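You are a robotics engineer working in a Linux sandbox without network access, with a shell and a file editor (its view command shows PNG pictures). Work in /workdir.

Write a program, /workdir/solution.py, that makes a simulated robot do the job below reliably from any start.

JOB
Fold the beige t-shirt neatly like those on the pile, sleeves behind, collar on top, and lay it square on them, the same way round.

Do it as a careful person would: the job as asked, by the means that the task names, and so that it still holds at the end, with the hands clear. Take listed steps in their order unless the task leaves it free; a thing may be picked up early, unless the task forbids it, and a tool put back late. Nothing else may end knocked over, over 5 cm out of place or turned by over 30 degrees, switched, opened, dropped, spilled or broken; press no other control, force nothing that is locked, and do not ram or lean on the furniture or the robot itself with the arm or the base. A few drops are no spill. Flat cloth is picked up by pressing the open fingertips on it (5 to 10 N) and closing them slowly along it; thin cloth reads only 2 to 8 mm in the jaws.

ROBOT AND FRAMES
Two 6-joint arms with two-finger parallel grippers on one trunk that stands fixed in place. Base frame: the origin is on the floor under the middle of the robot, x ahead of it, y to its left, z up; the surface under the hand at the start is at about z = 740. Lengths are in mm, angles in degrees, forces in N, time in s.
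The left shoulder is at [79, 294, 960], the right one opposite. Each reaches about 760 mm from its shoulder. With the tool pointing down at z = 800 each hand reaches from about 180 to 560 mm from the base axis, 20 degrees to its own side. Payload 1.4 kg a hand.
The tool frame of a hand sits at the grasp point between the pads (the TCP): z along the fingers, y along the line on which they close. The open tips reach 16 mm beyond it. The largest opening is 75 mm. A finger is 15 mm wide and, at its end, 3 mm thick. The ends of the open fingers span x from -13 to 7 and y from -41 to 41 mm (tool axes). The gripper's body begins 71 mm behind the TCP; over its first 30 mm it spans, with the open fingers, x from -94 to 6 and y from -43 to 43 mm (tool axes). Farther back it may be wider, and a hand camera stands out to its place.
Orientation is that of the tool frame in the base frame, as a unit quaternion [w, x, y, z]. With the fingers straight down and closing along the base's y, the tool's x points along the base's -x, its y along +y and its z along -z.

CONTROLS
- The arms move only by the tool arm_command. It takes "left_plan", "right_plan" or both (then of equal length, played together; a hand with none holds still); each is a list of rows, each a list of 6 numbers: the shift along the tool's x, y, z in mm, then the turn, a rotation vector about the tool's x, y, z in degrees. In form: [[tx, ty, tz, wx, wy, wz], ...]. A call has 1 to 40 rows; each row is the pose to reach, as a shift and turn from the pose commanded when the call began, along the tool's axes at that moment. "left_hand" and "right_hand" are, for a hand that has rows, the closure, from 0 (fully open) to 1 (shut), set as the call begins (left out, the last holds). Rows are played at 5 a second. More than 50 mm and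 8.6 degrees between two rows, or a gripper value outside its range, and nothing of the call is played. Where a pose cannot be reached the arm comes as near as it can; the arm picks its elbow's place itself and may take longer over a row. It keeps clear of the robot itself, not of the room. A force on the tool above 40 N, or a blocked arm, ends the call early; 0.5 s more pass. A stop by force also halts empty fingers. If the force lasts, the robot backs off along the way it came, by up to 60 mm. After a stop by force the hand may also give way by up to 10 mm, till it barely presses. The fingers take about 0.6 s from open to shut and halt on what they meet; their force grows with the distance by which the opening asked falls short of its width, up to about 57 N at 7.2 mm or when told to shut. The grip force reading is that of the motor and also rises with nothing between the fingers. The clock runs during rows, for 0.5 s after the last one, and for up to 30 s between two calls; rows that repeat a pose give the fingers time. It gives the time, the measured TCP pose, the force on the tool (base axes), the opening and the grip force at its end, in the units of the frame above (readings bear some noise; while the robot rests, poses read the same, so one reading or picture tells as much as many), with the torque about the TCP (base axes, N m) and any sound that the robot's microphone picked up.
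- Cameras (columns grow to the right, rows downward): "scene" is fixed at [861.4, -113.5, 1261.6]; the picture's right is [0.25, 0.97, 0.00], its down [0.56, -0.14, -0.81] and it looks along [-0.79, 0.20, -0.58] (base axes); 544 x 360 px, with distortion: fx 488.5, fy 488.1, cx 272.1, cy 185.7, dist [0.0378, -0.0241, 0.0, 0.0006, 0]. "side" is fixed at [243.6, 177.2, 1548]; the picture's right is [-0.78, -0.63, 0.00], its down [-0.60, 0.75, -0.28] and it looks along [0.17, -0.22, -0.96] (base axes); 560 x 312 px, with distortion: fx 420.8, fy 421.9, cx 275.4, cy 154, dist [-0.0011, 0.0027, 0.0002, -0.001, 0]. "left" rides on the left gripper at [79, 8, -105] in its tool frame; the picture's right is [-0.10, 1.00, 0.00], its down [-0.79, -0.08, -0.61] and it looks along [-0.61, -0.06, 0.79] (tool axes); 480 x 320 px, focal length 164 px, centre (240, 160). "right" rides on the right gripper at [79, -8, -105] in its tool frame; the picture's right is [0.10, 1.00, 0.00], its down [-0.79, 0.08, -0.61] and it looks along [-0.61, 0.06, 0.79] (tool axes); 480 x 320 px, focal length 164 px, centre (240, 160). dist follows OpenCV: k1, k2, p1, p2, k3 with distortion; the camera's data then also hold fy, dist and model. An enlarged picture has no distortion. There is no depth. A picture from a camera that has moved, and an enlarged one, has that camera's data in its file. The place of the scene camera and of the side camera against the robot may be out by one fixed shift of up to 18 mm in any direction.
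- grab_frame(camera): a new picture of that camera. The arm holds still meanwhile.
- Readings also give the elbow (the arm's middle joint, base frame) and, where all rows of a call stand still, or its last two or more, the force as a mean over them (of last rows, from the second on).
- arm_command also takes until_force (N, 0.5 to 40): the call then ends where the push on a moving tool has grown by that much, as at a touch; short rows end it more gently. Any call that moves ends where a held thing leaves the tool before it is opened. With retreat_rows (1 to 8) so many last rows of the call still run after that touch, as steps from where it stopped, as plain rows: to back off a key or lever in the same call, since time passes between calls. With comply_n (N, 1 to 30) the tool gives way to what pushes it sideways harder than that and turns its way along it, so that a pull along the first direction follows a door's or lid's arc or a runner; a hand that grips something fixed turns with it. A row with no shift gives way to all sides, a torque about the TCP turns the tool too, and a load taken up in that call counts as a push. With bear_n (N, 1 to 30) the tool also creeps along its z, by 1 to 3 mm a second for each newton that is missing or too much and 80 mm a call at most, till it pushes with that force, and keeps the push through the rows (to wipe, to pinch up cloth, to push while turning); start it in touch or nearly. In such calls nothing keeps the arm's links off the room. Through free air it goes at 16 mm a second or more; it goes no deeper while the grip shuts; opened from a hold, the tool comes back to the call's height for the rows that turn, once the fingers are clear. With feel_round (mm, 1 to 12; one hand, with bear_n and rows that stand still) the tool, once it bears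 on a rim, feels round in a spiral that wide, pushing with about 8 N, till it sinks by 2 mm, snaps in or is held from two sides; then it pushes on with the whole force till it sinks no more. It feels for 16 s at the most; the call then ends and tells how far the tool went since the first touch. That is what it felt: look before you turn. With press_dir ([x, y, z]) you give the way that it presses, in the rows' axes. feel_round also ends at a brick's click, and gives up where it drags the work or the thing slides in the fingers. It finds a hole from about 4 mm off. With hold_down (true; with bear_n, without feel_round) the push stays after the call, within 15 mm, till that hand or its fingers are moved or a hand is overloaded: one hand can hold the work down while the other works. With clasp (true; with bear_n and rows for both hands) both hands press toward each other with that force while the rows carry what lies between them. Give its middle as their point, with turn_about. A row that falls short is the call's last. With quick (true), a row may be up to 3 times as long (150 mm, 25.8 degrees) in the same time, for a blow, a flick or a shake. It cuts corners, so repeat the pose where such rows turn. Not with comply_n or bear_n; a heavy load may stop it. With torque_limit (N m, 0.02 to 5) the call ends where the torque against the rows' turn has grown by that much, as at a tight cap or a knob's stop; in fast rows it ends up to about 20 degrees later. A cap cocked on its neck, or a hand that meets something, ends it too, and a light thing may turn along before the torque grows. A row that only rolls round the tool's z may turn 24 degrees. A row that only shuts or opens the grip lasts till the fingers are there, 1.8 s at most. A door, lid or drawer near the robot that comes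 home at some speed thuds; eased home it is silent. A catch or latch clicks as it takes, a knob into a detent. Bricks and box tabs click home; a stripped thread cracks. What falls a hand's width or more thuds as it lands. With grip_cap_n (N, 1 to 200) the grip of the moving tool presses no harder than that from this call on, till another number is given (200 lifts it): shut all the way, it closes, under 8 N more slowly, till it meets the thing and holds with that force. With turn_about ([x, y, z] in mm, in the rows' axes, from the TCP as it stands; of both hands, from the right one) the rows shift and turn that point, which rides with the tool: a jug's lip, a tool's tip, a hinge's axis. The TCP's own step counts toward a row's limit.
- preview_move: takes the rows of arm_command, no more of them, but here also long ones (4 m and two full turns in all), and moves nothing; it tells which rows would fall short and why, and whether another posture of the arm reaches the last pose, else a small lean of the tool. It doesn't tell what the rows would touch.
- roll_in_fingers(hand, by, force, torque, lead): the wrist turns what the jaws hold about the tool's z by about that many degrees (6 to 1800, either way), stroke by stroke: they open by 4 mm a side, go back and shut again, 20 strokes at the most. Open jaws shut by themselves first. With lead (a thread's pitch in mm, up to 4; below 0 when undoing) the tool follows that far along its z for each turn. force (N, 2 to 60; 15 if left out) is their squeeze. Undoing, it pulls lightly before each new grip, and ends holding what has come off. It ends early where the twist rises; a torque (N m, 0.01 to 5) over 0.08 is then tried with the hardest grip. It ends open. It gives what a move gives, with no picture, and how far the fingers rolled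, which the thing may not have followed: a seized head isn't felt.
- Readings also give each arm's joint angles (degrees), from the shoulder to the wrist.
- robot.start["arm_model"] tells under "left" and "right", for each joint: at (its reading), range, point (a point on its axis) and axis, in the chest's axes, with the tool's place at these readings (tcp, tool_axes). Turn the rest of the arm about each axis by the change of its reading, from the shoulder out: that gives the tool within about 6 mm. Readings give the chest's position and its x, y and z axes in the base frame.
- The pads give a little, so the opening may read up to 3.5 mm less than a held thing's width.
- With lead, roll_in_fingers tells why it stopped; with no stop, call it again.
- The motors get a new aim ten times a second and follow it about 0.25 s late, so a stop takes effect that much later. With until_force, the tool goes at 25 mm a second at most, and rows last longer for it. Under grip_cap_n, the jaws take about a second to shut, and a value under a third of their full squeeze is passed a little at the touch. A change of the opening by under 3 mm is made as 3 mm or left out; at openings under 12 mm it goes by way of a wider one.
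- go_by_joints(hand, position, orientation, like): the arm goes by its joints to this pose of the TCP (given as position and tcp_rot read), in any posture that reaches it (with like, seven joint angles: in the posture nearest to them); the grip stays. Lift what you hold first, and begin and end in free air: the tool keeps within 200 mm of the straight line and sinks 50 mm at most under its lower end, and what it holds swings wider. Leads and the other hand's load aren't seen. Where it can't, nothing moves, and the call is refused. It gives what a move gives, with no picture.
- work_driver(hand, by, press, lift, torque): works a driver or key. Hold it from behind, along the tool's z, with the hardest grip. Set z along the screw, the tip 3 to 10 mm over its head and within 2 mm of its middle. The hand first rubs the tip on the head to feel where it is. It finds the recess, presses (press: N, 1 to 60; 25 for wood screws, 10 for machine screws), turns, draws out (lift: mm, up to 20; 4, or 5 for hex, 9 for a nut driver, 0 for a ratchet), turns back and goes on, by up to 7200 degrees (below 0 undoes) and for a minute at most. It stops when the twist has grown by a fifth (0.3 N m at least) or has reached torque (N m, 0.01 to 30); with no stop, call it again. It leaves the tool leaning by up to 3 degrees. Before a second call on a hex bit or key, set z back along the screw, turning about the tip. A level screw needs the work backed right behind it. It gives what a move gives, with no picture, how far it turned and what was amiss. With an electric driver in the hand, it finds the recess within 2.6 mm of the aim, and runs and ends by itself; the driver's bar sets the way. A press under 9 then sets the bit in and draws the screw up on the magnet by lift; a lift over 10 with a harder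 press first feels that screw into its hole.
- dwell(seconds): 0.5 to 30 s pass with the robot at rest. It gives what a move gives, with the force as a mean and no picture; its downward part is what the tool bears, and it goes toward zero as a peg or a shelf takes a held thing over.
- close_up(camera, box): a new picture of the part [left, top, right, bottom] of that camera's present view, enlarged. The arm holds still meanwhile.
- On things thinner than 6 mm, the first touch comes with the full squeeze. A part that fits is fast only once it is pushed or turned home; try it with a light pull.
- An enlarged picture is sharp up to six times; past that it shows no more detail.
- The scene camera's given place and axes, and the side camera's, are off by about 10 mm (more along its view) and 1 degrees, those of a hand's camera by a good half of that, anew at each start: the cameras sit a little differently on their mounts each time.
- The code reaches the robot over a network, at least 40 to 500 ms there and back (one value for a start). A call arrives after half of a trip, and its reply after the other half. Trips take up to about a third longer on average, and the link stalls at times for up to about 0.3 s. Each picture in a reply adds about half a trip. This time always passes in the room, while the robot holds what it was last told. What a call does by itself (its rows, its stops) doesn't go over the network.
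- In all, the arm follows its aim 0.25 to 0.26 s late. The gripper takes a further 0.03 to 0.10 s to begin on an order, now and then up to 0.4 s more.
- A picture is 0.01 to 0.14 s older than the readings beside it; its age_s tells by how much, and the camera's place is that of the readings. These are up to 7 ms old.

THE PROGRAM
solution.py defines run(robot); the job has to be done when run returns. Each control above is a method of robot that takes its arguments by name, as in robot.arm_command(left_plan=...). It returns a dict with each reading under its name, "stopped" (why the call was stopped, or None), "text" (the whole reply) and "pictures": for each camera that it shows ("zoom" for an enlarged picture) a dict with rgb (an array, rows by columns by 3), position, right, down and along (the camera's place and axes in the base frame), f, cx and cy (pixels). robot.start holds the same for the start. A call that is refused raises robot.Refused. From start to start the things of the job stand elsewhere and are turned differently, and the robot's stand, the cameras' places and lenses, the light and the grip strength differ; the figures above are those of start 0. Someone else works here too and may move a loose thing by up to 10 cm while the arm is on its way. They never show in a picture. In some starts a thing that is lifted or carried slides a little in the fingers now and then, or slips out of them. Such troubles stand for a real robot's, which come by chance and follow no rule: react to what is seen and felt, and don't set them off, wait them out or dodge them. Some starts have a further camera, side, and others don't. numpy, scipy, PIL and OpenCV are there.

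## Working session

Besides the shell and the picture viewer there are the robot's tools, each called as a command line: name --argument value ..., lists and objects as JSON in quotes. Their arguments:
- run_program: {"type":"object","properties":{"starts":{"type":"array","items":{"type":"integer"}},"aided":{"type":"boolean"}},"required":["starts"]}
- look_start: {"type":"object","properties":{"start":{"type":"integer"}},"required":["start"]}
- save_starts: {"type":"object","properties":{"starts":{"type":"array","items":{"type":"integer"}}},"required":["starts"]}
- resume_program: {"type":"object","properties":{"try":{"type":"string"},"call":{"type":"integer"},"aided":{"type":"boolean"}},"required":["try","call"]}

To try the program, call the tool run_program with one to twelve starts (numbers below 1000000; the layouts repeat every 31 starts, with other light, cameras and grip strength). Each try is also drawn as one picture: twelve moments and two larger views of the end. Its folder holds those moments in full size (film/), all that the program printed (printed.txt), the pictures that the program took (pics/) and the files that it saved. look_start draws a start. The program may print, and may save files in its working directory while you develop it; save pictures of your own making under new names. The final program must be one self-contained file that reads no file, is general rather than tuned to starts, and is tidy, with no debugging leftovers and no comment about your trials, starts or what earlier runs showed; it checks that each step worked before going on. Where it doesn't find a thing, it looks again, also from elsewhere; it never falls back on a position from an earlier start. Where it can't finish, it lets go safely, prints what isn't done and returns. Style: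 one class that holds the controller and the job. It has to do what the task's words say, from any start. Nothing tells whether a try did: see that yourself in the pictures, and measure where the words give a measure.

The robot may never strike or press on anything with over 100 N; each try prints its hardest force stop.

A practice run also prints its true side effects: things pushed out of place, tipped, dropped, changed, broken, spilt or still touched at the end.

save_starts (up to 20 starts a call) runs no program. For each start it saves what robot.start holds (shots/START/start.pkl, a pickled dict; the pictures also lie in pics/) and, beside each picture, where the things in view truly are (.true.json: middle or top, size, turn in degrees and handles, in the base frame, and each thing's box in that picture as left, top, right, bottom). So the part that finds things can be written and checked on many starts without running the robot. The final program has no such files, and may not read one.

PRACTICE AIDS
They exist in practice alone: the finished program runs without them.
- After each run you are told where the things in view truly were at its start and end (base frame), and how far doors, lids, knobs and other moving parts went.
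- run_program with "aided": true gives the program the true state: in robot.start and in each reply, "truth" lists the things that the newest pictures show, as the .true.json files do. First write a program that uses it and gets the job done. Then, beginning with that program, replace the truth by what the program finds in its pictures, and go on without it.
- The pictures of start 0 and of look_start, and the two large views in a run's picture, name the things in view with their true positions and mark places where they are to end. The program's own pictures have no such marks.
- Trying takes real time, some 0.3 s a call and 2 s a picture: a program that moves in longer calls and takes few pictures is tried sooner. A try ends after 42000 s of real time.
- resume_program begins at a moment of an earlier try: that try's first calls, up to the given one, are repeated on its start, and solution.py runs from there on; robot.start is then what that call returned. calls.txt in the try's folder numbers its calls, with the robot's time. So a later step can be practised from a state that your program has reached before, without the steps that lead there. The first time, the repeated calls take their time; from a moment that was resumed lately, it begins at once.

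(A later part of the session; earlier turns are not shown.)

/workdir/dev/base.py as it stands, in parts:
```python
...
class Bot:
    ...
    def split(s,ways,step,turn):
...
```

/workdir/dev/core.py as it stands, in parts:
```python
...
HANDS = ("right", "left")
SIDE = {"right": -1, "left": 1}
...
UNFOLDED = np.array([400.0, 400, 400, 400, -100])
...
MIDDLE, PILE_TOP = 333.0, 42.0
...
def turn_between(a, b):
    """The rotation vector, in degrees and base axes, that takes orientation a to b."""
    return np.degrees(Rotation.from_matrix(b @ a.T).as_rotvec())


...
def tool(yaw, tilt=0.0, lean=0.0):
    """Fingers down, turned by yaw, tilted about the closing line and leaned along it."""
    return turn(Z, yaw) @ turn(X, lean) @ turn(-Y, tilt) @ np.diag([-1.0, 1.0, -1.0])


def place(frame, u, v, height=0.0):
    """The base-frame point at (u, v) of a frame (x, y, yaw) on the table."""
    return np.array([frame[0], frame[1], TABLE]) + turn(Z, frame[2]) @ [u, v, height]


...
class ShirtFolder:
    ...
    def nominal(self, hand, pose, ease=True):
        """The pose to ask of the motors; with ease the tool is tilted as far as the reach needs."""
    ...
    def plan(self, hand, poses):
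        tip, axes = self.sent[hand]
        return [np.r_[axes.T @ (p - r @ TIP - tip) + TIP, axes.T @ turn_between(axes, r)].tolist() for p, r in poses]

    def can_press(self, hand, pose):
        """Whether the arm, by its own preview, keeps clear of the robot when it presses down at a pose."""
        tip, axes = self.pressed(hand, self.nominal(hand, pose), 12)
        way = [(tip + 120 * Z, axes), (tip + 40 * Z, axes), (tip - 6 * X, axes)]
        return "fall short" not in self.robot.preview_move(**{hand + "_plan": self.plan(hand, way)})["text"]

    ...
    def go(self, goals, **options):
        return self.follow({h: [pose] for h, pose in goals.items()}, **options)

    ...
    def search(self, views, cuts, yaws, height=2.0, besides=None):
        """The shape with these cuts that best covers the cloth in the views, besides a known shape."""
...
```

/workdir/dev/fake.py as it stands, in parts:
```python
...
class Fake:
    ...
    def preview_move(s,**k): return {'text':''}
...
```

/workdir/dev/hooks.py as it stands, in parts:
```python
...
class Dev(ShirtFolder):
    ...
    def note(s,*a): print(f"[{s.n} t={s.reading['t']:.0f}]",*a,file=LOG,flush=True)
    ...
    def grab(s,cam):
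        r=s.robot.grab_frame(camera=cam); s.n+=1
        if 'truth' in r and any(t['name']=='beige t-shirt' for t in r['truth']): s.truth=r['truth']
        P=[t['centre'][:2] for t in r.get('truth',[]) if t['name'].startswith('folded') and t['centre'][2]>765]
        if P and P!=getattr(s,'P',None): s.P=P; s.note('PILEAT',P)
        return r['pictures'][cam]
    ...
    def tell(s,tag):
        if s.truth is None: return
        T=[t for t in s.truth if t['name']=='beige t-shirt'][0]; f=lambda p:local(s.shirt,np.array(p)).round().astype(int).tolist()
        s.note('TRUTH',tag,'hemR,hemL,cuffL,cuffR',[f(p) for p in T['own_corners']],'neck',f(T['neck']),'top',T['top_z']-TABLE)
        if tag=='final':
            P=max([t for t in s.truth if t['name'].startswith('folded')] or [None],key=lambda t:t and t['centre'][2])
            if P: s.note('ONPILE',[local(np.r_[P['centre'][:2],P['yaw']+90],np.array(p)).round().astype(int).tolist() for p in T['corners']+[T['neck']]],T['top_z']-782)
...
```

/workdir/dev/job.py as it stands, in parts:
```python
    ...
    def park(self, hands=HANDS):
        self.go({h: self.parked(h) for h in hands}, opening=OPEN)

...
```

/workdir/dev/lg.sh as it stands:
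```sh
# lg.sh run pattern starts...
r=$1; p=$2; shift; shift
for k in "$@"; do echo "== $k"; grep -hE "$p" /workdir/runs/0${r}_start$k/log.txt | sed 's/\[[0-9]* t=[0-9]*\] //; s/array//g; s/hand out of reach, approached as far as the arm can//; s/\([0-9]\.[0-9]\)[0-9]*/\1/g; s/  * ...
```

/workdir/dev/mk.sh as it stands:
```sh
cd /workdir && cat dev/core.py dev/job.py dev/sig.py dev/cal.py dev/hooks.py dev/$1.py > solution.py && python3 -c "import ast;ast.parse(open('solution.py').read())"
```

View /workdir/dev/a.png

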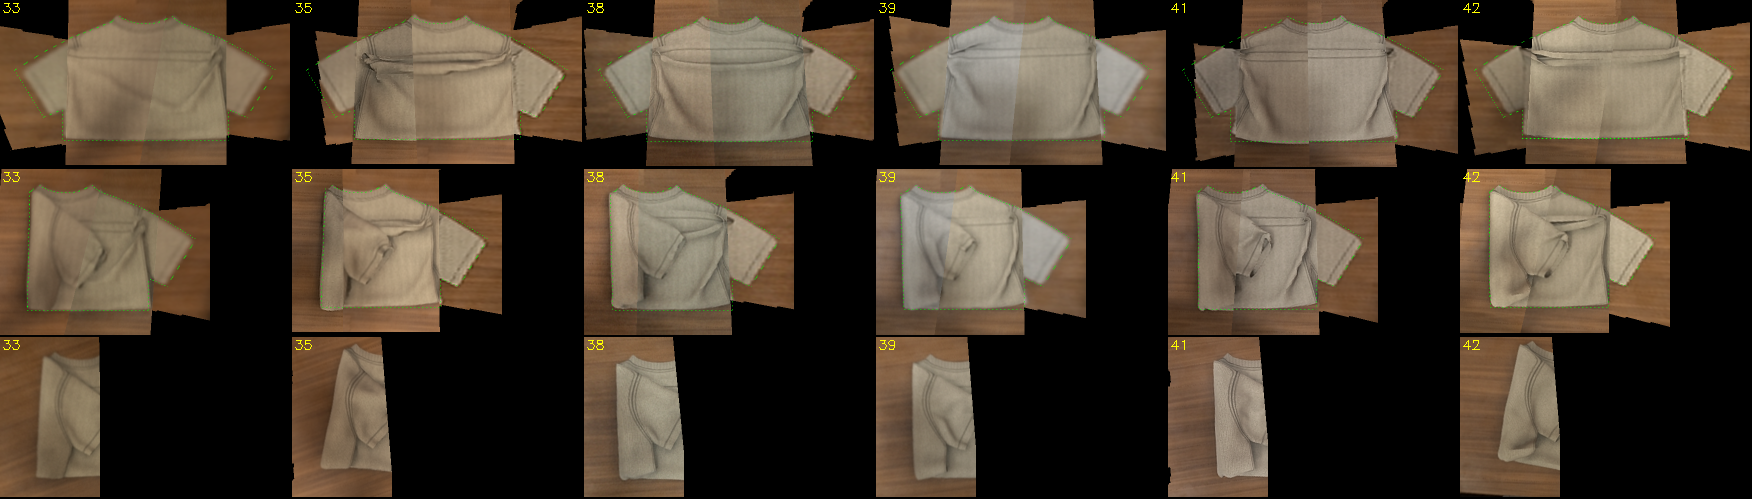

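View /workdir/dev/b.png

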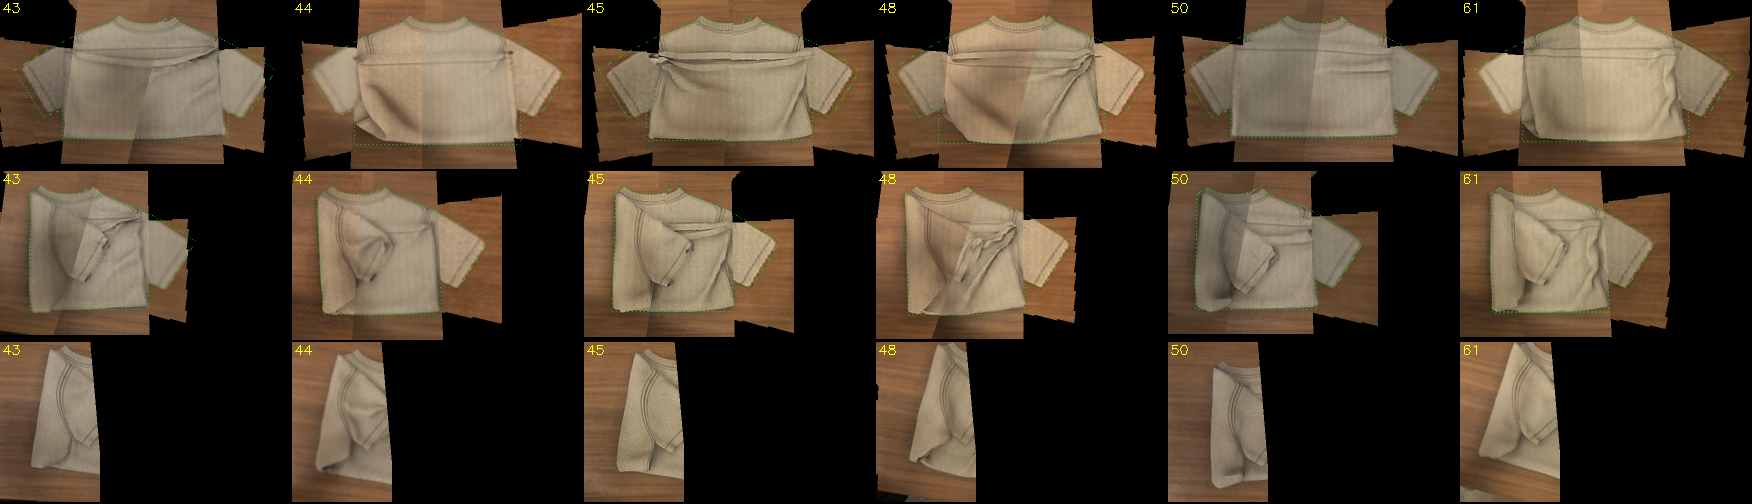

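```bash
cd /workdir && grep -n "goal\b\|goal =" dev/job_v5.py dev/job_v4.py | head -12; cat > dev/reg.py <<'E'
import re,glob,sys,numpy as np
np.set_printoptions(precision=2,suppress=True,linewidth=200)
num=lambda s:[float(x) for x in re.findall(r'-?\d+\.?\d*',s)]
for run in sys.argv[1:]:
  for f in sorted(glob.glob(f'/workdir/runs/0{run}_start*/log.txt'),key=lambda f:int(re.search(r'start(\d+)',f)[1])):
    L=open(f).read().split('\n'); g=lambda k:next((num(l.split(k,1)[1]) for l in L[::-1] if k in l),None)
    c,d,e,p,o=g('] cuff at'),g('] drawn'),g('] left edge'),g('] put'),g('ONPILE')
    if not(c and e and o): continue
    r=[num(l.split('refit')[1]) for l in L if '] refit' in l]
    lf=np.degrees((r[-1][6]-r[-1][5])/433) if r else 0
    print(run,re.search(r'start(\d+)',f)[1].rjust(3),'body %4.0f %4.0f %5.1f lf %4.1f'%(c[2],c[3],c[4],lf),'cuff->%4.0f %4.0f'%(d[0],d[1]),'| edge %4.0f %4.0f %5.1f len %3.0f'%(e[0],e[1],e[4],e[3]-e[2]),'hinge %4.0f'%(e[0]+(e[1]-95)*np.tan(np.radians(e[4]))),'put %4.0f'%p[0],'|',*['%d,%d'%(o[i],o[i+1]) for i in range(0,10,2)],int(o[10]))
E
python3 dev/reg.py 21 22 23
```

```text
dev/job_v5.py:138:    def swing(self, hand, goal, arch, bow=0.0):
dev/job_v5.py:139:        """Carries what a hand holds over to the goal in a half ellipse."""
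dev/job_v5.py:141:        height, way = arch * np.linalg.norm(goal[0] - start[0]) / 2, []
dev/job_v5.py:144:            tip, axes = blend(start, goal, share)
dev/job_v5.py:270:        start, goal = self.pose(hand)[0], place(self.pile, 320, end - pull, PILE_TOP + 28)
dev/job_v5.py:278:            way.append(leaning(start + (goal - start) * share + (apex - 38) * np.sin(angle) * Z,
dev/job_v4.py:130:    def swing(self, hand, goal, arch, bow=0.0):
dev/job_v4.py:131:        """Carries what a hand holds over to the goal in a half ellipse."""
dev/job_v4.py:133:        height, way = arch * np.linalg.norm(goal[0] - start[0]) / 2, []
dev/job_v4.py:136:            tip, axes = blend(start, goal, share)
dev/job_v4.py:162:        goal, slant = self.within_reach(hand, self.over(hand, u + ahead, mirror - abs(v), 17, 25))
dev/job_v4.py:164:        self.swing(hand, goal, arch + 0.12 * far, bow - 25 * far)
21   0 body  330  410   7.9 lf  1.6 cuff-> 343  -29 | edge  340  273  -0.3 len 222 hinge  339 put  328 | -100,-40 77,-66 114,108 -96,113 97,30 46
21   1 body  326  427  11.1 lf -0.3 cuff-> 349  -54 | edge  348  250   3.8 len 230 hinge  358 put  326 | -102,-53 67,-93 115,97 -103,105 99,25 42
21   3 body  346  422   8.4 lf -0.6 cuff-> 346  -28 | edge  346  263   3.9 len 232 hinge  358 put  327 | -97,-107 92,-107 110,87 -92,93 110,-10 40
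21   5 body  340  412  -0.8 lf  1.5 cuff-> 336  -53 | edge  338  276   0.5 len 231 hinge  340 put  326 | -67,-77 81,-122 109,94 -107,99 103,9 50
21   6 body  333  448  17.8 lf  0.4 cuff-> 356  -27 | edge  350  259   1.0 len 222 hinge  353 put  326 | -106,-64 73,-92 117,97 -88,111 108,14 47
21   9 body  328  411  15.6 lf  1.2 cuff-> 346  -52 | edge  341  284   1.3 len 224 hinge  345 put  336 | -105,-79 85,-81 115,106 -104,98 109,27 36
21  15 body  382  389 -12.4 lf -0.1 cuff-> 323  -28 | edge  342  264  12.5 len 232 hinge  380 put  328 | -91,-84 78,-107 98,80 -120,87 94,-9 64
21  16 body  323  440  14.1 lf -0.8 cuff-> 350  -52 | edge  345  255   0.9 len 225 hinge  348 put  327 | -105,-78 76,-119 110,90 -91,93 96,-7 42
21  22 body  348  476  21.5 lf -1.4 cuff-> 357  -25 | edge  374  281   9.7 len 230 hinge  406 put  327 | -104,-68 85,-83 135,98 -82,122 120,11 40
21  23 body  224  441  29.9 lf -0.7 cuff-> 370  -52 | edge  324  253  -8.4 len 218 hinge  301 put  327 | -97,-37 78,-109 115,103 -98,86 109,17 41
21  25 body  351  416  -1.4 lf -1.3 cuff-> 335  -27 | edge  334  256   4.4 len 223 hinge  347 put  328 | -94,-95 83,-115 93,88 -108,88 97,-9 40
21  27 body  322  439  15.4 lf -0.4 cuff-> 352  -55 | edge  348  264   3.1 len 228 hinge  357 put  325 | -91,-100 68,-111 121,87 -91,93 99,2 48
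22   0 body  306  415   9.9 lf -1.6 cuff-> 334  -28 | edge  320  269  -0.7 len 229 hinge  317 put  317 | -104,-80 66,-103 104,106 -106,99 93,10 41
22   1 body  302  419   8.7 lf  0.5 cuff-> 340  -29 | edge  323  261   1.7 len 230 hinge  328 put  320 | -108,-58 81,-82 110,99 -104,105 102,21 49
22   3 body  322  418   7.3 lf -1.7 cuff-> 334  -30 | edge  323  267  -3.0 len 232 hinge  314 put  319 | -99,-86 71,-100 114,91 -107,98 98,14 43
22   5 body  334  434   3.1 lf  1.4 cuff-> 331  -24 | edge  331  294  -1.3 len 223 hinge  326 put  323 | -99,-88 66,-95 109,103 -98,110 89,15 46
22   6 body  292  454  19.0 lf  1.1 cuff-> 337  -28 | edge  315  264   5.7 len 236 hinge  332 put  321 | -93,-84 73,-110 99,89 -102,92 97,7 47
22   9 body  294  416  16.2 lf  0.8 cuff-> 336  -29 | edge  309  295   3.3 len 228 hinge  320 put  320 | -117,-68 76,-82 103,114 -114,107 105,27 32
22  15 body  378  412  -9.1 lf -1.3 cuff-> 327  -27 | edge  340  264  -9.8 len 235 hinge  311 put  322 | -86,-96 92,-79 110,98 -106,99 109,9 50
22  16 body  297  430  11.2 lf -1.0 cuff-> 339  -27 | edge  317  277   2.3 len 227 hinge  324 put  317 | -107,-70 62,-106 109,106 -105,107 97,16 39
22  22 body  294  458  20.7 lf  0.8 cuff-> 334  -25 | edge  323  299  -0.1 len 240 hinge  323 put  321 | -97,-52 99,-95 113,116 -104,109 118,26 46
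22  23 body  219  439  28.5 lf -0.1 cuff-> 351  -29 | edge  298  275   9.2 len 226 hinge  327 put  323 | -111,-71 76,-113 107,111 -95,90 107,12 44
22  25 body  354  415  -2.3 lf  0.2 cuff-> 329  -28 | edge  331  268  -7.7 len 232 hinge  307 put  322 | -103,-63 92,-80 106,100 -113,104 106,20 41
22  27 body  310  436  14.7 lf -0.0 cuff-> 332  -27 | edge  323  274  -1.8 len 228 hinge  318 put  319 | -98,-96 77,-113 113,92 -105,96 109,11 44
23  33 body  288  427  21.4 lf -1.1 cuff-> 336  -28 | edge  318  263  -3.0 len 242 hinge  309 put  320 | -104,-104 77,-95 113,91 -110,97 107,0 44
23  35 body  300  472  21.9 lf -2.1 cuff-> 333  -26 | edge  334  260 -10.6 len 239 hinge  303 put  318 | -99,-63 95,-99 117,92 -99,97 117,11 56
23  38 body  307  416   5.1 lf  1.2 cuff-> 337  -28 | edge  314  274   1.8 len 241 hinge  319 put  317 | -121,-65 82,-113 106,104 -115,92 111,4 38
23  39 body  306  411   8.0 lf  1.6 cuff-> 337  -27 | edge  316  267   1.2 len 240 hinge  319 put  316 | -110,-94 92,-102 106,103 -118,95 111,2 41
23  41 body  306  415   9.6 lf  0.3 cuff-> 337  -30 | edge  319  247   2.0 len 238 hinge  324 put  302 | -97,-104 96,-115 109,88 -113,73 116,-11 47
23  42 body  372  413  -0.2 lf  0.4 cuff-> 321  -27 | edge  342  250 -11.2 len 239 hinge  311 put  302 | -94,-95 92,-98 111,92 -107,93 115,0 44
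23  43 body  360  423   4.0 lf  0.2 cuff-> 325  -28 | edge  344  264  -9.2 len 238 hinge  317 put  303 | -91,-106 103,-91 112,99 -107,96 117,8 39
23  44 body  376  417  -4.3 lf  2.9 cuff-> 322  -24 | edge  330  279 -10.6 len 243 hinge  295 put  312 | -83,-103 122,-59 109,99 -126,99 116,20 35
23  45 body  349  412   0.4 lf -1.4 cuff-> 330  -29 | edge  335  262  -9.6 len 241 hinge  307 put  302 | -93,-97 79,-109 106,93 -105,98 104,-3 48
23  48 body  399  411  -7.4 lf  0.9 cuff-> 320  -27 | edge  337  257 -14.0 len 232 hinge  297 put  304 | -82,-81 135,-36 115,97 -106,104 121,19 48
23  50 body  321  418   0.6 lf -0.8 cuff-> 332  -27 | edge  314  255  -1.2 len 234 hinge  311 put  316 | -102,-89 83,-105 106,95 -106,90 107,-6 39
23  61 body  408  405 -12.6 lf  1.2 cuff-> 318  -27 | edge  338  278 -18.2 len 193 hinge  278 put  319 | -78,-109 128,-71 113,97 -112,105 123,18 34
```

View /workdir/runs/023_start48/film.png

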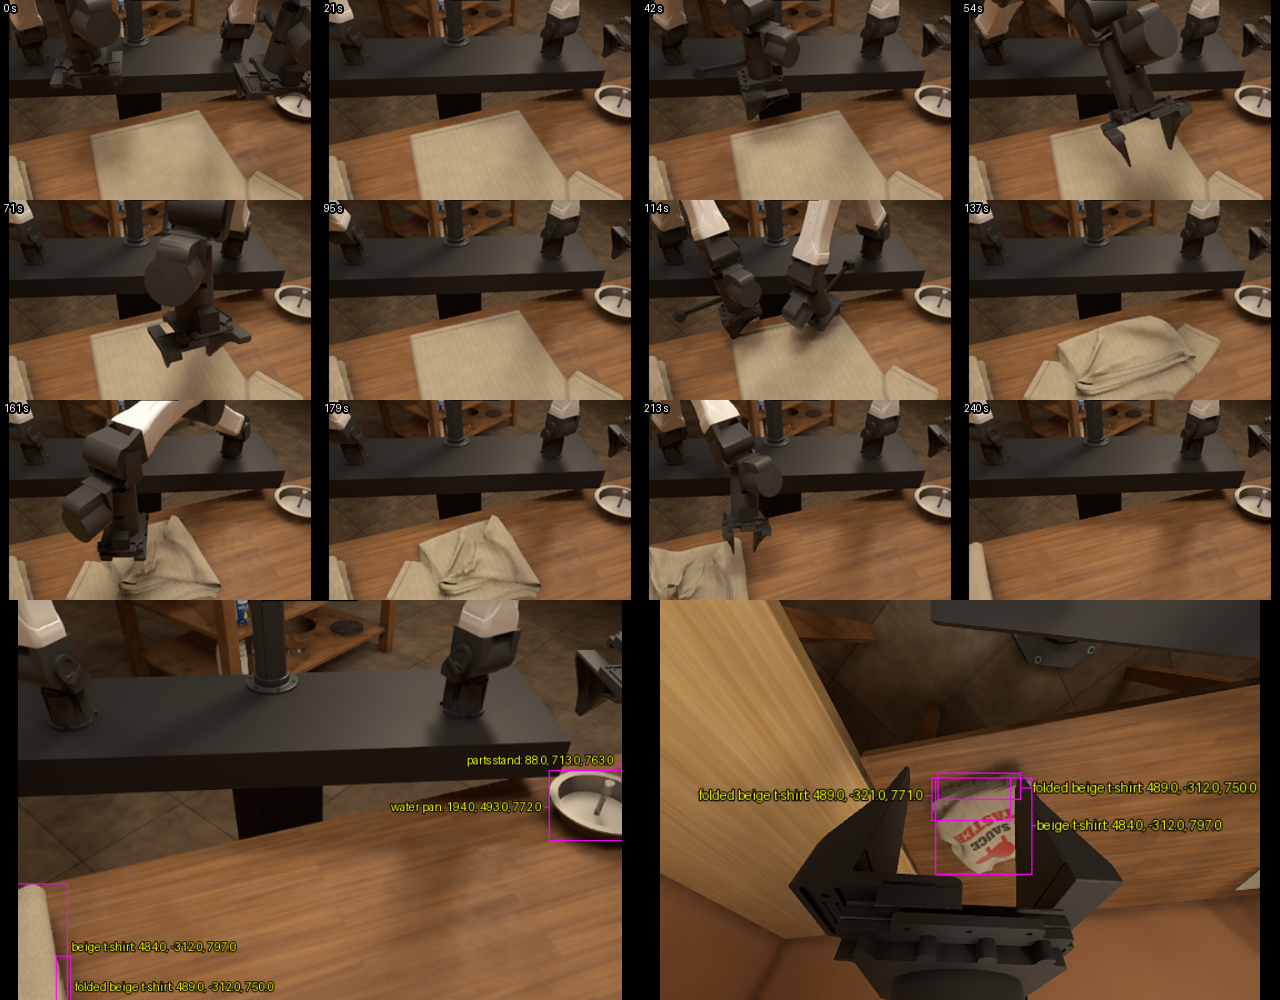

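```bash
cd /workdir && ls runs/023_start48/ runs/023_start48/pics | head -120 | tr '\n' ' '; sed -n '/MARK start/,/MARK half/p' runs/023_start48/log.txt | sed 's/array//g; s/  */ /g' | cut -c1-260
```

```text
runs/023_start48/: calls.txt d01_top_half.png d02_top_left.png d03_top_drawn.png d04_final.png film film.png log.txt pics printed.txt solution.py state.pkl  runs/023_start48/pics: 000_left.json 000_left.png 000_right.json 000_right.png 000_scene.json 000_scene.png 000_side.json 000_side.png 002_right.json 002_right.png 003_left.json 003_left.png 007_right.json 007_right.png 009_right.json 009_right.png 011_right.json 011_right.png 014_right.json 014_right.png 016_right.json 016_right.png 020_left.json 020_left.png 022_left.json 022_left.png 025_left.json 025_left.png 027_left.json 027_left.png 030_left.json 030_left.png 034_right.json 034_right.png 036_right.json 036_right.png 039_right.json 039_right.png 041_right.json 041_right.png 043_right.json 043_right.png 046_right.json 046_right.png 050_left.json 050_left.png 052_left.json 052_left.png 055_left.json 055_left.png 057_left.json 057_left.png 059_left.json 059_left.png 062_left.json 062_left.png 066_right.json 066_right.png 068_right.json 068_right.png 071_right.json 071_right.png 073_right.json 073_right.png 076_right.json 076_right.png 088_right.json 088_right.png 089_left.json 089_left.png 095_right.json 095_right.png 096_left.json 096_left.png 099_right.json 099_right.png 100_left.json 100_left.png 109_right.json 109_right.png 113_left.json 113_left.png 117_left.json 117_left.png 128_left.json 128_left.png 132_right.json 132_right.png 135_right.json 135_right.png 138_right.json 138_right.png 140_right.json 140_right.png 142_right.json 142_right.png 145_right.json 145_right.png 147_right.json 147_right.png 157_right.json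 157_right.png 169_right.json 169_right.png 171_right.json [63 t=98] MARK start
[65 t=104] hem grips {'left': (9, 152, -60, -25), 'right': (9, 152, -90, 10)}
[69 t=108] pressed {'left': (([-0. , -0.3, 3.9]), [0.2, -1.0, 10.4]), 'right': (([-1.9, -1.8, 0.9]), [-0.3, -0.7, 8.7])}
[70 t=114] shut {'left': (([0.9, 2.6, 4.4]), 2.6), 'right': (([3.1, 2. , 0.8]), 2.0)}
[71 t=115] line 158.0 3.1851419512512393 231
[74 t=118] refit [ 173. 12.4 14.6 400. 400. 400. 400. -100. ] 315
[74 t=118] dragged 110.21448641684486 -4.914992082005982 -1.3128527911619425
[77 t=121] refit [ 71.4 -12.4 16.5 400. 400. 400. 400. -100. ] 251
[77 t=121] dragged 5.767741374198749 9.851573461340092 0.5254823056892484
[78 t=124] laid {'right': (([ 339.4, -147.8]), 23, 2.0), 'left': (([342.4, 152.3]), 22, 2.3)}
[89 t=142] refit [ 70.8 -12.5 16.3 400. 400. 400. 400. 193.7] 189
[89 t=142] TRUTH half hemR,hemL,cuffL,cuffR [[361, -142], [372, 157], [349, 251], [344, -248]] neck [436, 1] top 41.0
[89 t=142] MARK half
```

```bash
cd /workdir && cat > dev/trailer.py <<'E'
import re,glob,numpy as np
from scipy.optimize import least_squares
np.set_printoptions(precision=1,suppress=True,linewidth=200)
num=lambda s:[float(x) for x in re.findall(r'-?\d+\.?\d*',s)]
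D=[]
for run in('22','23'):
  for f in sorted(glob.glob(f'/workdir/runs/0{run}_start*/log.txt')):
    L=open(f).read().split('\n'); g=lambda k:next((num(l.split(k,1)[1]) for l in L[::-1] if k in l),None)
    c,d,e=g('] cuff at'),g('] drawn'),g('] left edge'); D.append((f[14:25],c,d,e))
def sim(p,body,way):
    a,uc,vc,off,lag,Lt=p; yaw=np.radians(body[2]); 
    c=np.array([body[0]+(uc-333)*np.cos(yaw)-vc*np.sin(yaw),body[1]+(uc-333)*np.sin(yaw)+vc*np.cos(yaw)])
    way=np.array(way,float); t=np.linspace(0,len(way)-1,200); W=np.array([np.interp(t,range(len(way)),way[:,k]) for k in range(3)]).T
    for u,v,h in W:
        h=max(h,1); L=Lt-(np.sqrt(h*h+2*a*h)-a*np.arccosh(1+h/a)); d=np.array([u,v])-c; n=np.linalg.norm(d)
        if n>L:
            c=c+d*(1-L/n); want=np.arctan2(d[0],-d[1])-np.arcsin(off/L); yaw+=(want-yaw)*(1-np.exp(-(n-L)/lag))
    return c[0]+(318-uc)*np.cos(yaw)-(70-vc)*np.sin(yaw),c[1]+(318-uc)*np.sin(yaw)+(70-vc)*np.cos(yaw),np.degrees(yaw)
def old(c,g,end=-30): u,v=c[:2]; return [(u,v,0),(u,v-8,105),(u,(v+70)/2,160),(g,end+105,190),(g,end+55,163),(g,end+20,109),(g,end,58)]
def res(p): return np.array([(np.array(sim(p,c[2:],old(c,d[0])))-[e[0],e[1],e[4]])*[1,.3,3] for _,c,d,e in D])
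if __name__=='__main__':
    r=least_squares(lambda p:np.r_[res(p).ravel(),(p-[100,305,30,30,40,280])/[10,3,3,3,10,3]],[100,305,30,30,40,280],loss='soft_l1',f_scale=8); p=r.x; print(p); R=res(p)/[1,.3,3]; print(R.T, R.std(0))
    for goal in(329,):
      for gain in(0,.5,.8,1.1,1.4):
        for first in(.5,1):
          out=[]
          for _,c,d,e in D:
            u,v=c[:2]; w=goal-np.clip(gain*(c[2]-312+1.4*c[4]),-100,100)
            way=[(u,v,0),(u+(w-u)*first,v-8,105),(w,(v+70)/2,160),(goal,75,190),(goal,25,163),(goal,-10,109),(goal,-30,58)]
            out.append(sim(p,c[2:],way))
          out=np.array(out); print(goal,gain,first,'u',out[:,0].mean().round(1),out[:,0].std().round(1),out[:,0].max().round(),'yaw',out[:,2].mean().round(1),out[:,2].std().round(1),out[:,2].min().round(1),out[:,2].max().round(1))
E
python3 dev/trailer.py
```

```text
[122.4 329.7  35.1  10.5   1.9 282.4]
[[ -9.   -9.3   3.   -5.8  -0.1 -15.3   4.9   3.7  -0.   -3.7   4.    1.6   2.1  -1.1  -3.9  -2.4  -6.9   6.4   1.2  19.2   1.3  24.   -3.8  24.5]
 [ -5.1   2.6   0.5 -13.6 -34.3 -19.   -3.6  -9.1  -2.3 -29.1   0.3 -31.3   1.4   4.4 -10.5  -3.2  16.7  13.6   0.2 -15.3   2.9   4.8   9.  -16.7]
 [  0.9  -0.7   1.3  -1.   -2.4   1.5   1.3  -1.9   0.7  -2.7  -6.7  -2.6   1.8   5.6  -0.6  -0.8  -1.3   0.1  -0.3  -0.3   3.4  -0.4   1.2   3. ]] [ 9.4 13.1  2.4]
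329 0 0.5 u 317.4 19.0 358.0 yaw -2.3 4.2 -11.3 7.4
329 0 1 u 315.7 18.9 356.0 yaw -2.0 4.2 -10.9 7.5
329 0.5 0.5 u 313.9 14.7 346.0 yaw -1.6 3.3 -8.7 5.3
329 0.5 1 u 311.4 13.6 341.0 yaw -1.0 3.0 -7.7 5.0
329 0.8 0.5 u 311.8 12.0 339.0 yaw -1.1 2.7 -7.1 4.0
329 0.8 1 u 308.8 10.5 333.0 yaw -0.4 2.3 -5.7 3.4
329 1.1 0.5 u 309.7 9.5 332.0 yaw -0.6 2.1 -5.5 2.7
329 1.1 1 u 306.2 7.7 323.0 yaw 0.2 1.7 -3.7 2.7
329 1.4 0.5 u 307.8 7.5 327.0 yaw -0.2 1.7 -4.5 1.9
329 1.4 1 u 303.9 5.9 318.0 yaw 0.7 1.3 -2.5 2.9/workdir/dev/trailer.py:17: RuntimeWarning: overflow encountered in scalar multiply
  c=c+d*(1-L/n); want=np.arctan2(d[0],-d[1])-np.arcsin(off/L); yaw+=(want-yaw)*(1-np.exp(-(n-L)/lag))
/workdir/dev/trailer.py:18: RuntimeWarning: invalid value encountered in cos
  return c[0]+(318-uc)*np.cos(yaw)-(70-vc)*np.sin(yaw),c[1]+(318-uc)*np.sin(yaw)+(70-vc)*np.cos(yaw),np.degrees(yaw)
/workdir/dev/trailer.py:18: RuntimeWarning: invalid value encountered in sin
  return c[0]+(318-uc)*np.cos(yaw)-(70-vc)*np.sin(yaw),c[1]+(318-uc)*np.sin(yaw)+(70-vc)*np.cos(yaw),np.degrees(yaw)
```

```bash
cd /workdir && cat > dev/e21.py <<'E'
import re
def run(robot):
    b=Dev(robot); T=[t for t in robot.start['truth'] if t['name']=='beige t-shirt'][0]; c=np.array(T['own_corners'])
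    b.shirt=np.r_[(c[0,:2]+c[1,:2])/2,15.3,UNFOLDED]; line=np.r_[place(b.shirt,158-MIDDLE,5)[:2],15.3]
    b.park()
    at=lambda h,u,z,lean,tilt=5:(place(line,u,SIDE[h]*152,z),tool(line[2]-SIDE[h]*90,tilt,-SIDE[h]*lean))
    b.go({h:at(h,270,200,0) for h in HANDS}); once=True
    for lean,tilt in((0,5),(15,5),(30,5),(15,-15),(30,-15),(30,20)):
        out=[]
        for u in(231,211,191,176):
            s=''
            for h in HANDS:
                raw=[at(h,u,z,lean,tilt) for z in(290,200,150)]; way=[b.nominal(h,p) for p in raw]
                t=robot.preview_move(**{h+'_plan':b.plan(h,way)})['text']
                e=max(np.linalg.norm(turn_between(p[1],q[1])) for p,q in zip(raw,way))
                bad='fall short' in t
                s+=f"{h[0]}{'X' if bad else '.'}{e:.0f} "
                if bad and (u,lean) in((191,0),(191,30)) and tilt==5: b.note(t[:330].replace('\n',' '))
            out.append(f'{u}: {s}')
        b.note('LEAN',lean,tilt,' | '.join(out))
E
sh dev/mk.sh e21
```

```text
(no output)
```

run_program --starts '[17,13,15,12]' --aided true

```text
start 17: the program ran to its end; ended at 10 s after 50 calls; force stops 0; side effects: none; picture: runs/024_start17/film.png
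truly, at the start (base frame, mm): beige t-shirt middle [459.0, 89.0, 742.0], its own corners (two of the hem, then the upper outer ends) [[279.0, -133.0, 742.0], [191.0, 188.0, 742.0], [503.0, 363.0, 743.0], [636.0, -124.0, 743.0]], the middle of its top edge [654.0, 142.0, 742.0], 100% lying open; folded beige t-shirt middle [489.0, -321.0, 771.0], turned -64.0 degrees; folded beige t-shirt middle [489.0, -312.0, 750.0], turned -67.0 degrees; side handle middle [409.0, 505.0, 762.0], turned -75.0 degrees; water pan middle [194.0, 493.0, 772.0], turned -75.0 degrees; lid knob middle [307.0, 535.0, 757.0], turned -75.0 degrees; handle rest middle [402.0, 530.0, 750.0], turned -75.0 degrees; side handle middle [396.0, 554.0, 762.0], turned -75.0 degrees
truly, at the end (base frame, mm): beige t-shirt middle [459.0, 89.0, 742.0], its own corners (two of the hem, then the upper outer ends) [[279.0, -133.0, 742.0], [191.0, 188.0, 742.0], [503.0, 363.0, 743.0], [636.0, -124.0, 743.0]], the middle of its top edge [654.0, 142.0, 742.0], 100% lying open; folded beige t-shirt middle [489.0, -321.0, 771.0], turned -64.0 degrees; folded beige t-shirt middle [489.0, -312.0, 750.0], turned -67.0 degrees; water pan middle [194.0, 493.0, 772.0], turned -75.0 degrees; side handle middle [409.0, 505.0, 762.0], turned -75.0 degrees; lid knob middle [307.0, 535.0, 757.0], turned -75.0 degrees; handle rest middle [402.0, 530.0, 750.0], turned -75.0 degrees; side handle middle [396.0, 554.0, 762.0], turned -75.0 degrees

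start 13: the program ran to its end; ended at 27 s after 50 calls; force stops 0; side effects: none; picture: runs/024_start13/film.png
truly, at the start (base frame, mm): beige t-shirt middle [459.0, -53.0, 742.0], its own corners (two of the hem, then the upper outer ends) [[279.0, -274.0, 742.0], [191.0, 47.0, 742.0], [503.0, 221.0, 743.0], [636.0, -266.0, 743.0]], the middle of its top edge [654.0, 1.0, 742.0], 100% lying open; water pan middle [194.0, 352.0, 772.0], turned -75.0 degrees; side handle middle [409.0, 364.0, 762.0], turned -75.0 degrees; lid knob middle [307.0, 393.0, 757.0], turned -75.0 degrees; handle rest middle [402.0, 388.0, 750.0], turned -75.0 degrees; side handle middle [396.0, 412.0, 762.0], turned -75.0 degrees; folded beige t-shirt middle [498.0, -443.0, 771.0], turned -66.0 degrees; folded beige t-shirt middle [498.0, -433.0, 750.0], turned -69.0 degrees
truly, at the end (base frame, mm): beige t-shirt middle [459.0, -53.0, 742.0], its own corners (two of the hem, then the upper outer ends) [[279.0, -274.0, 742.0], [191.0, 47.0, 742.0], [503.0, 221.0, 743.0], [636.0, -266.0, 743.0]], the middle of its top edge [654.0, 1.0, 742.0], 100% lying open; folded beige t-shirt middle [498.0, -443.0, 771.0], turned -66.0 degrees; folded beige t-shirt middle [498.0, -433.0, 750.0], turned -69.0 degrees; water pan middle [194.0, 352.0, 772.0], turned -75.0 degrees; side handle middle [409.0, 364.0, 762.0], turned -75.0 degrees; lid knob middle [307.0, 393.0, 757.0], turned -75.0 degrees; handle rest middle [402.0, 388.0, 750.0], turned -75.0 degrees; side handle middle [396.0, 412.0, 762.0], turned -75.0 degrees

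start 15: the program ran to its end; ended at 10 s after 50 calls; force stops 0; side effects: none; picture: runs/024_start15/film.png
truly, at the start (base frame, mm): beige t-shirt middle [459.0, 18.0, 742.0], its own corners (two of the hem, then the upper outer ends) [[279.0, -204.0, 742.0], [191.0, 118.0, 742.0], [503.0, 292.0, 743.0], [636.0, -195.0, 743.0]], the middle of its top edge [654.0, 72.0, 742.0], 100% lying open; folded beige t-shirt middle [519.0, -383.0, 771.0], turned -62.0 degrees; folded beige t-shirt middle [521.0, -376.0, 750.0], turned -65.0 degrees; water pan middle [194.0, 423.0, 772.0], turned -75.0 degrees; side handle middle [409.0, 435.0, 762.0], turned -75.0 degrees; lid knob middle [307.0, 464.0, 757.0], turned -75.0 degrees; handle rest middle [402.0, 459.0, 750.0], turned -75.0 degrees; side handle middle [396.0, 483.0, 762.0], turned -75.0 degrees
truly, at the end (base frame, mm): beige t-shirt middle [459.0, 18.0, 742.0], its own corners (two of the hem, then the upper outer ends) [[279.0, -204.0, 742.0], [191.0, 118.0, 742.0], [503.0, 292.0, 743.0], [636.0, -195.0, 743.0]], the middle of its top edge [654.0, 72.0, 742.0], 100% lying open; folded beige t-shirt middle [519.0, -383.0, 771.0], turned -62.0 degrees; folded beige t-shirt middle [521.0, -376.0, 750.0], turned -65.0 degrees; water pan middle [194.0, 423.0, 772.0], turned -75.0 degrees; side handle middle [409.0, 435.0, 762.0], turned -75.0 degrees; lid knob middle [307.0, 464.0, 757.0], turned -75.0 degrees; handle rest middle [402.0, 459.0, 750.0], turned -75.0 degrees; side handle middle [396.0, 483.0, 762.0], turned -75.0 degrees

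start 12: the program ran to its end; ended at 8 s after 50 calls; force stops 0; side effects: none; picture: runs/024_start12/film.png
truly, at the start (base frame, mm): beige t-shirt middle [494.0, 53.0, 742.0], its own corners (two of the hem, then the upper outer ends) [[315.0, -168.0, 742.0], [227.0, 153.0, 742.0], [538.0, 327.0, 743.0], [671.0, -160.0, 743.0]], the middle of its top edge [690.0, 107.0, 742.0], 100% lying open; side handle middle [444.0, 470.0, 762.0], turned -75.0 degrees; water pan middle [230.0, 458.0, 772.0], turned -75.0 degrees; lid knob middle [343.0, 499.0, 757.0], turned -75.0 degrees; handle rest middle [438.0, 494.0, 750.0], turned -75.0 degrees; folded beige t-shirt middle [506.0, -359.0, 771.0], turned -71.0 degrees; side handle middle [431.0, 518.0, 762.0], turned -75.0 degrees; folded beige t-shirt middle [505.0, -349.0, 750.0], turned -74.0 degrees
truly, at the end (base frame, mm): beige t-shirt middle [494.0, 53.0, 742.0], its own corners (two of the hem, then the upper outer ends) [[315.0, -168.0, 742.0], [227.0, 153.0, 742.0], [538.0, 327.0, 743.0], [671.0, -160.0, 743.0]], the middle of its top edge [690.0, 107.0, 742.0], 100% lying open; folded beige t-shirt middle [506.0, -359.0, 771.0], turned -71.0 degrees; folded beige t-shirt middle [505.0, -349.0, 750.0], turned -74.0 degrees; water pan middle [230.0, 458.0, 772.0], turned -75.0 degrees; side handle middle [444.0, 470.0, 762.0], turned -75.0 degrees; lid knob middle [343.0, 499.0, 757.0], turned -75.0 degrees; handle rest middle [438.0, 494.0, 750.0], turned -75.0 degrees; side handle middle [431.0, 518.0, 762.0], turned -75.0 degrees
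```

```bash
cd /workdir && for k in 17 13 15 12; do echo == $k; cut -c1-340 runs/024_start$k/log.txt; done
```

```text
== 17
[2 t=6] LEAN 0 5 231: r.6 l.5  | 211: r.6 l.4  | 191: r.4 l.6  | 176: r.4 l.6 
[2 t=6] LEAN 15 5 231: r.21 l.17  | 211: r.20 l.16  | 191: r.20 l.16  | 176: r.18 l.16 
[2 t=6] LEAN 30 5 231: r.35 l.30  | 211: r.34 l.30  | 191: r.33 l.30  | 176: r.33 l.30 
[2 t=6] LEAN 15 -15 231: r.27 l.29  | 211: r.27 l.30  | 191: r.27 l.30  | 176: r.27 l.32 
[2 t=6] LEAN 30 -15 231: r.40 l.40  | 211: r.41 l.40  | 191: r.41 l.42  | 176: r.41 l.42 
[2 t=6] LEAN 30 20 231: r.31 l.24  | 211: r.30 l.24  | 191: r.30 l.23  | 176: r.30 l.23 
== 13
[2 t=6] LEAN 0 5 231: r.6 l.3  | 211: r.8 l.3  | 191: r.8 l.3  | 176: r.9 l.3 
[2 t=6] LEAN 15 5 231: r.21 l.10  | 211: r.22 l.9  | 191: r.22 l.8  | 176: r.24 l.7 
[2 t=6] LEAN 30 5 231: r.36 l.20  | 211: r.38 l.17  | 191: r.38 l.15  | 176: r.39 l.13 
[2 t=6] LEAN 15 -15 231: r.21 l.29  | 211: r.23 l.27  | 191: r.23 l.27  | 176: r.24 l.26 
[2 t=6] LEAN 30 -15 231: r.36 l.36  | 211: r.38 l.35  | 191: r.37 l.33  | 176: r.39 l.33 
[2 t=6] LEAN 30 20 231: r.39 l.4  | 211: r.39 l.2  | 191: r.41 l.0  | 176: r.42 l.0 
== 15
[2 t=5] LEAN 0 5 231: r.6 l.3  | 211: r.6 l.3  | 191: r.6 l.3  | 176: r.6 l.3 
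[2 t=5] LEAN 15 5 231: r.21 l.12  | 211: r.21 l.11  | 191: r.21 l.10  | 176: r.21 l.9 
[2 t=5] LEAN 30 5 231: r.36 l.22  | 211: r.36 l.21  | 191: r.36 l.20  | 176: r.36 l.18 
[2 t=5] LEAN 15 -15 231: r.24 l.27  | 211: r.24 l.27  | 191: r.26 l.27  | 176: r.26 l.27 
[2 t=5] LEAN 30 -15 231: r.39 l.37  | 211: r.39 l.36  | 191: r.39 l.36  | 176: r.39 l.34 
[2 t=5] LEAN 30 20 231: r.35 l.12  | 211: r.35 l.11  | 191: r.35 l.7  | 176: r.36 l.6 
== 12
[2 t=5] LEAN 0 5 231: r.8 l.3  | 211: r.6 l.3  | 191: r.6 l.3  | 176: r.4 l.3 
[2 t=5] LEAN 15 5 231: r.21 l.15  | 211: r.21 l.14  | 191: r.21 l.13  | 176: r.20 l.12 
[2 t=5] LEAN 30 5 231: r.36 l.27  | 211: r.36 l.27  | 191: r.36 l.26  | 176: r.34 l.24 
[2 t=5] LEAN 15 -15 231: r.27 l.29  | 211: r.26 l.29  | 191: r.26 l.29  | 176: r.26 l.29 
[2 t=5] LEAN 30 -15 231: r.40 l.39  | 211: r.41 l.39  | 191: r.39 l.39  | 176: r.39 l.38 
[2 t=5] LEAN 30 20 231: r.35 l.20  | 211: r.34 l.18  | 191: r.33 l.17  | 176: r.33 l.15 
```

```bash
cd /workdir && python3 - <<'E'
import cv2,glob,numpy as np
ims=[]
for k in (33,35,50,38,39,41,42,43,45,61):
    im=cv2.imread(glob.glob(f'runs/023_start{k}/d*_top_left.png')[-1])[10:320,30:330].copy(); im=np.pad(im,((0,310-im.shape[0]),(0,2),(0,0))); cv2.putText(im,str(k),(2,12),0,.45,(0,255,255),1); ims.append(im)
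cv2.imwrite('dev/a.png',np.vstack([np.hstack(ims[:5]),np.hstack(ims[5:])]))
E
sh dev/lg.sh 23 "TRUTH (half|left)" 33 35 50 38 39 41 42 43 45 61 | sed 's/hemR,hemL,cuffL,cuffR//' | paste - - -
```

```text
== 33	TRUTH half  [[378, -146], [377, 157], [343, 252], [348, -250]] neck [436, 1] top 26.0	TRUTH left  [[376, -153], [365, 50], [314, -73], [344, -258]] neck [433, -6] top 43.0
== 35	TRUTH half  [[381, -151], [371, 150], [361, 243], [353, -261]] neck [445, -9] top 36.0	TRUTH left  [[389, -154], [359, 32], [331, -73], [354, -262]] neck [445, -11] top 42.0
== 50	TRUTH half  [[389, -169], [402, 149], [363, 242], [353, -259]] neck [446, -10] top 23.0	TRUTH left  [[389, -172], [378, 28], [326, -87], [350, -263]] neck [444, -13] top 50.0
== 38	TRUTH half  [[367, -150], [374, 150], [345, 251], [344, -251]] neck [432, 0] top 31.0	TRUTH left  [[365, -149], [376, 65], [343, -65], [341, -252]] neck [433, -1] top 36.0
== 39	TRUTH half  [[379, -134], [367, 154], [344, 254], [346, -248]] neck [431, 3] top 30.0	TRUTH left  [[378, -136], [351, 60], [334, -57], [345, -254]] neck [432, -1] top 41.0
== 41	TRUTH half  [[385, -148], [380, 146], [354, 246], [357, -256]] neck [443, -5] top 31.0	TRUTH left  [[387, -149], [379, 46], [355, -78], [358, -259]] neck [445, -8] top 40.0
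== 42	TRUTH half  [[373, -163], [384, 151], [362, 246], [350, -256]] neck [444, -7] top 34.0	TRUTH left  [[379, -165], [396, 41], [348, -90], [347, -260]] neck [443, -10] top 47.0
== 43	TRUTH half  [[396, -156], [398, 147], [368, 242], [352, -259]] neck [447, -12] top 30.0	TRUTH left  [[396, -160], [400, 44], [355, -88], [350, -264]] neck [447, -16] top 49.0
== 45	TRUTH half  [[366, -161], [366, 152], [347, 249], [349, -251]] neck [438, 0] top 37.0	TRUTH left  [[365, -166], [368, 47], [336, -85], [349, -257]] neck [438, -6] top 43.0
== 61	TRUTH half  [[376, -141], [372, 168], [343, 259], [339, -243]] neck [430, 8] top 32.0	TRUTH left  [[376, -148], [356, 62], [332, -70], [339, -249]] neck [429, 2] top 42.0
```

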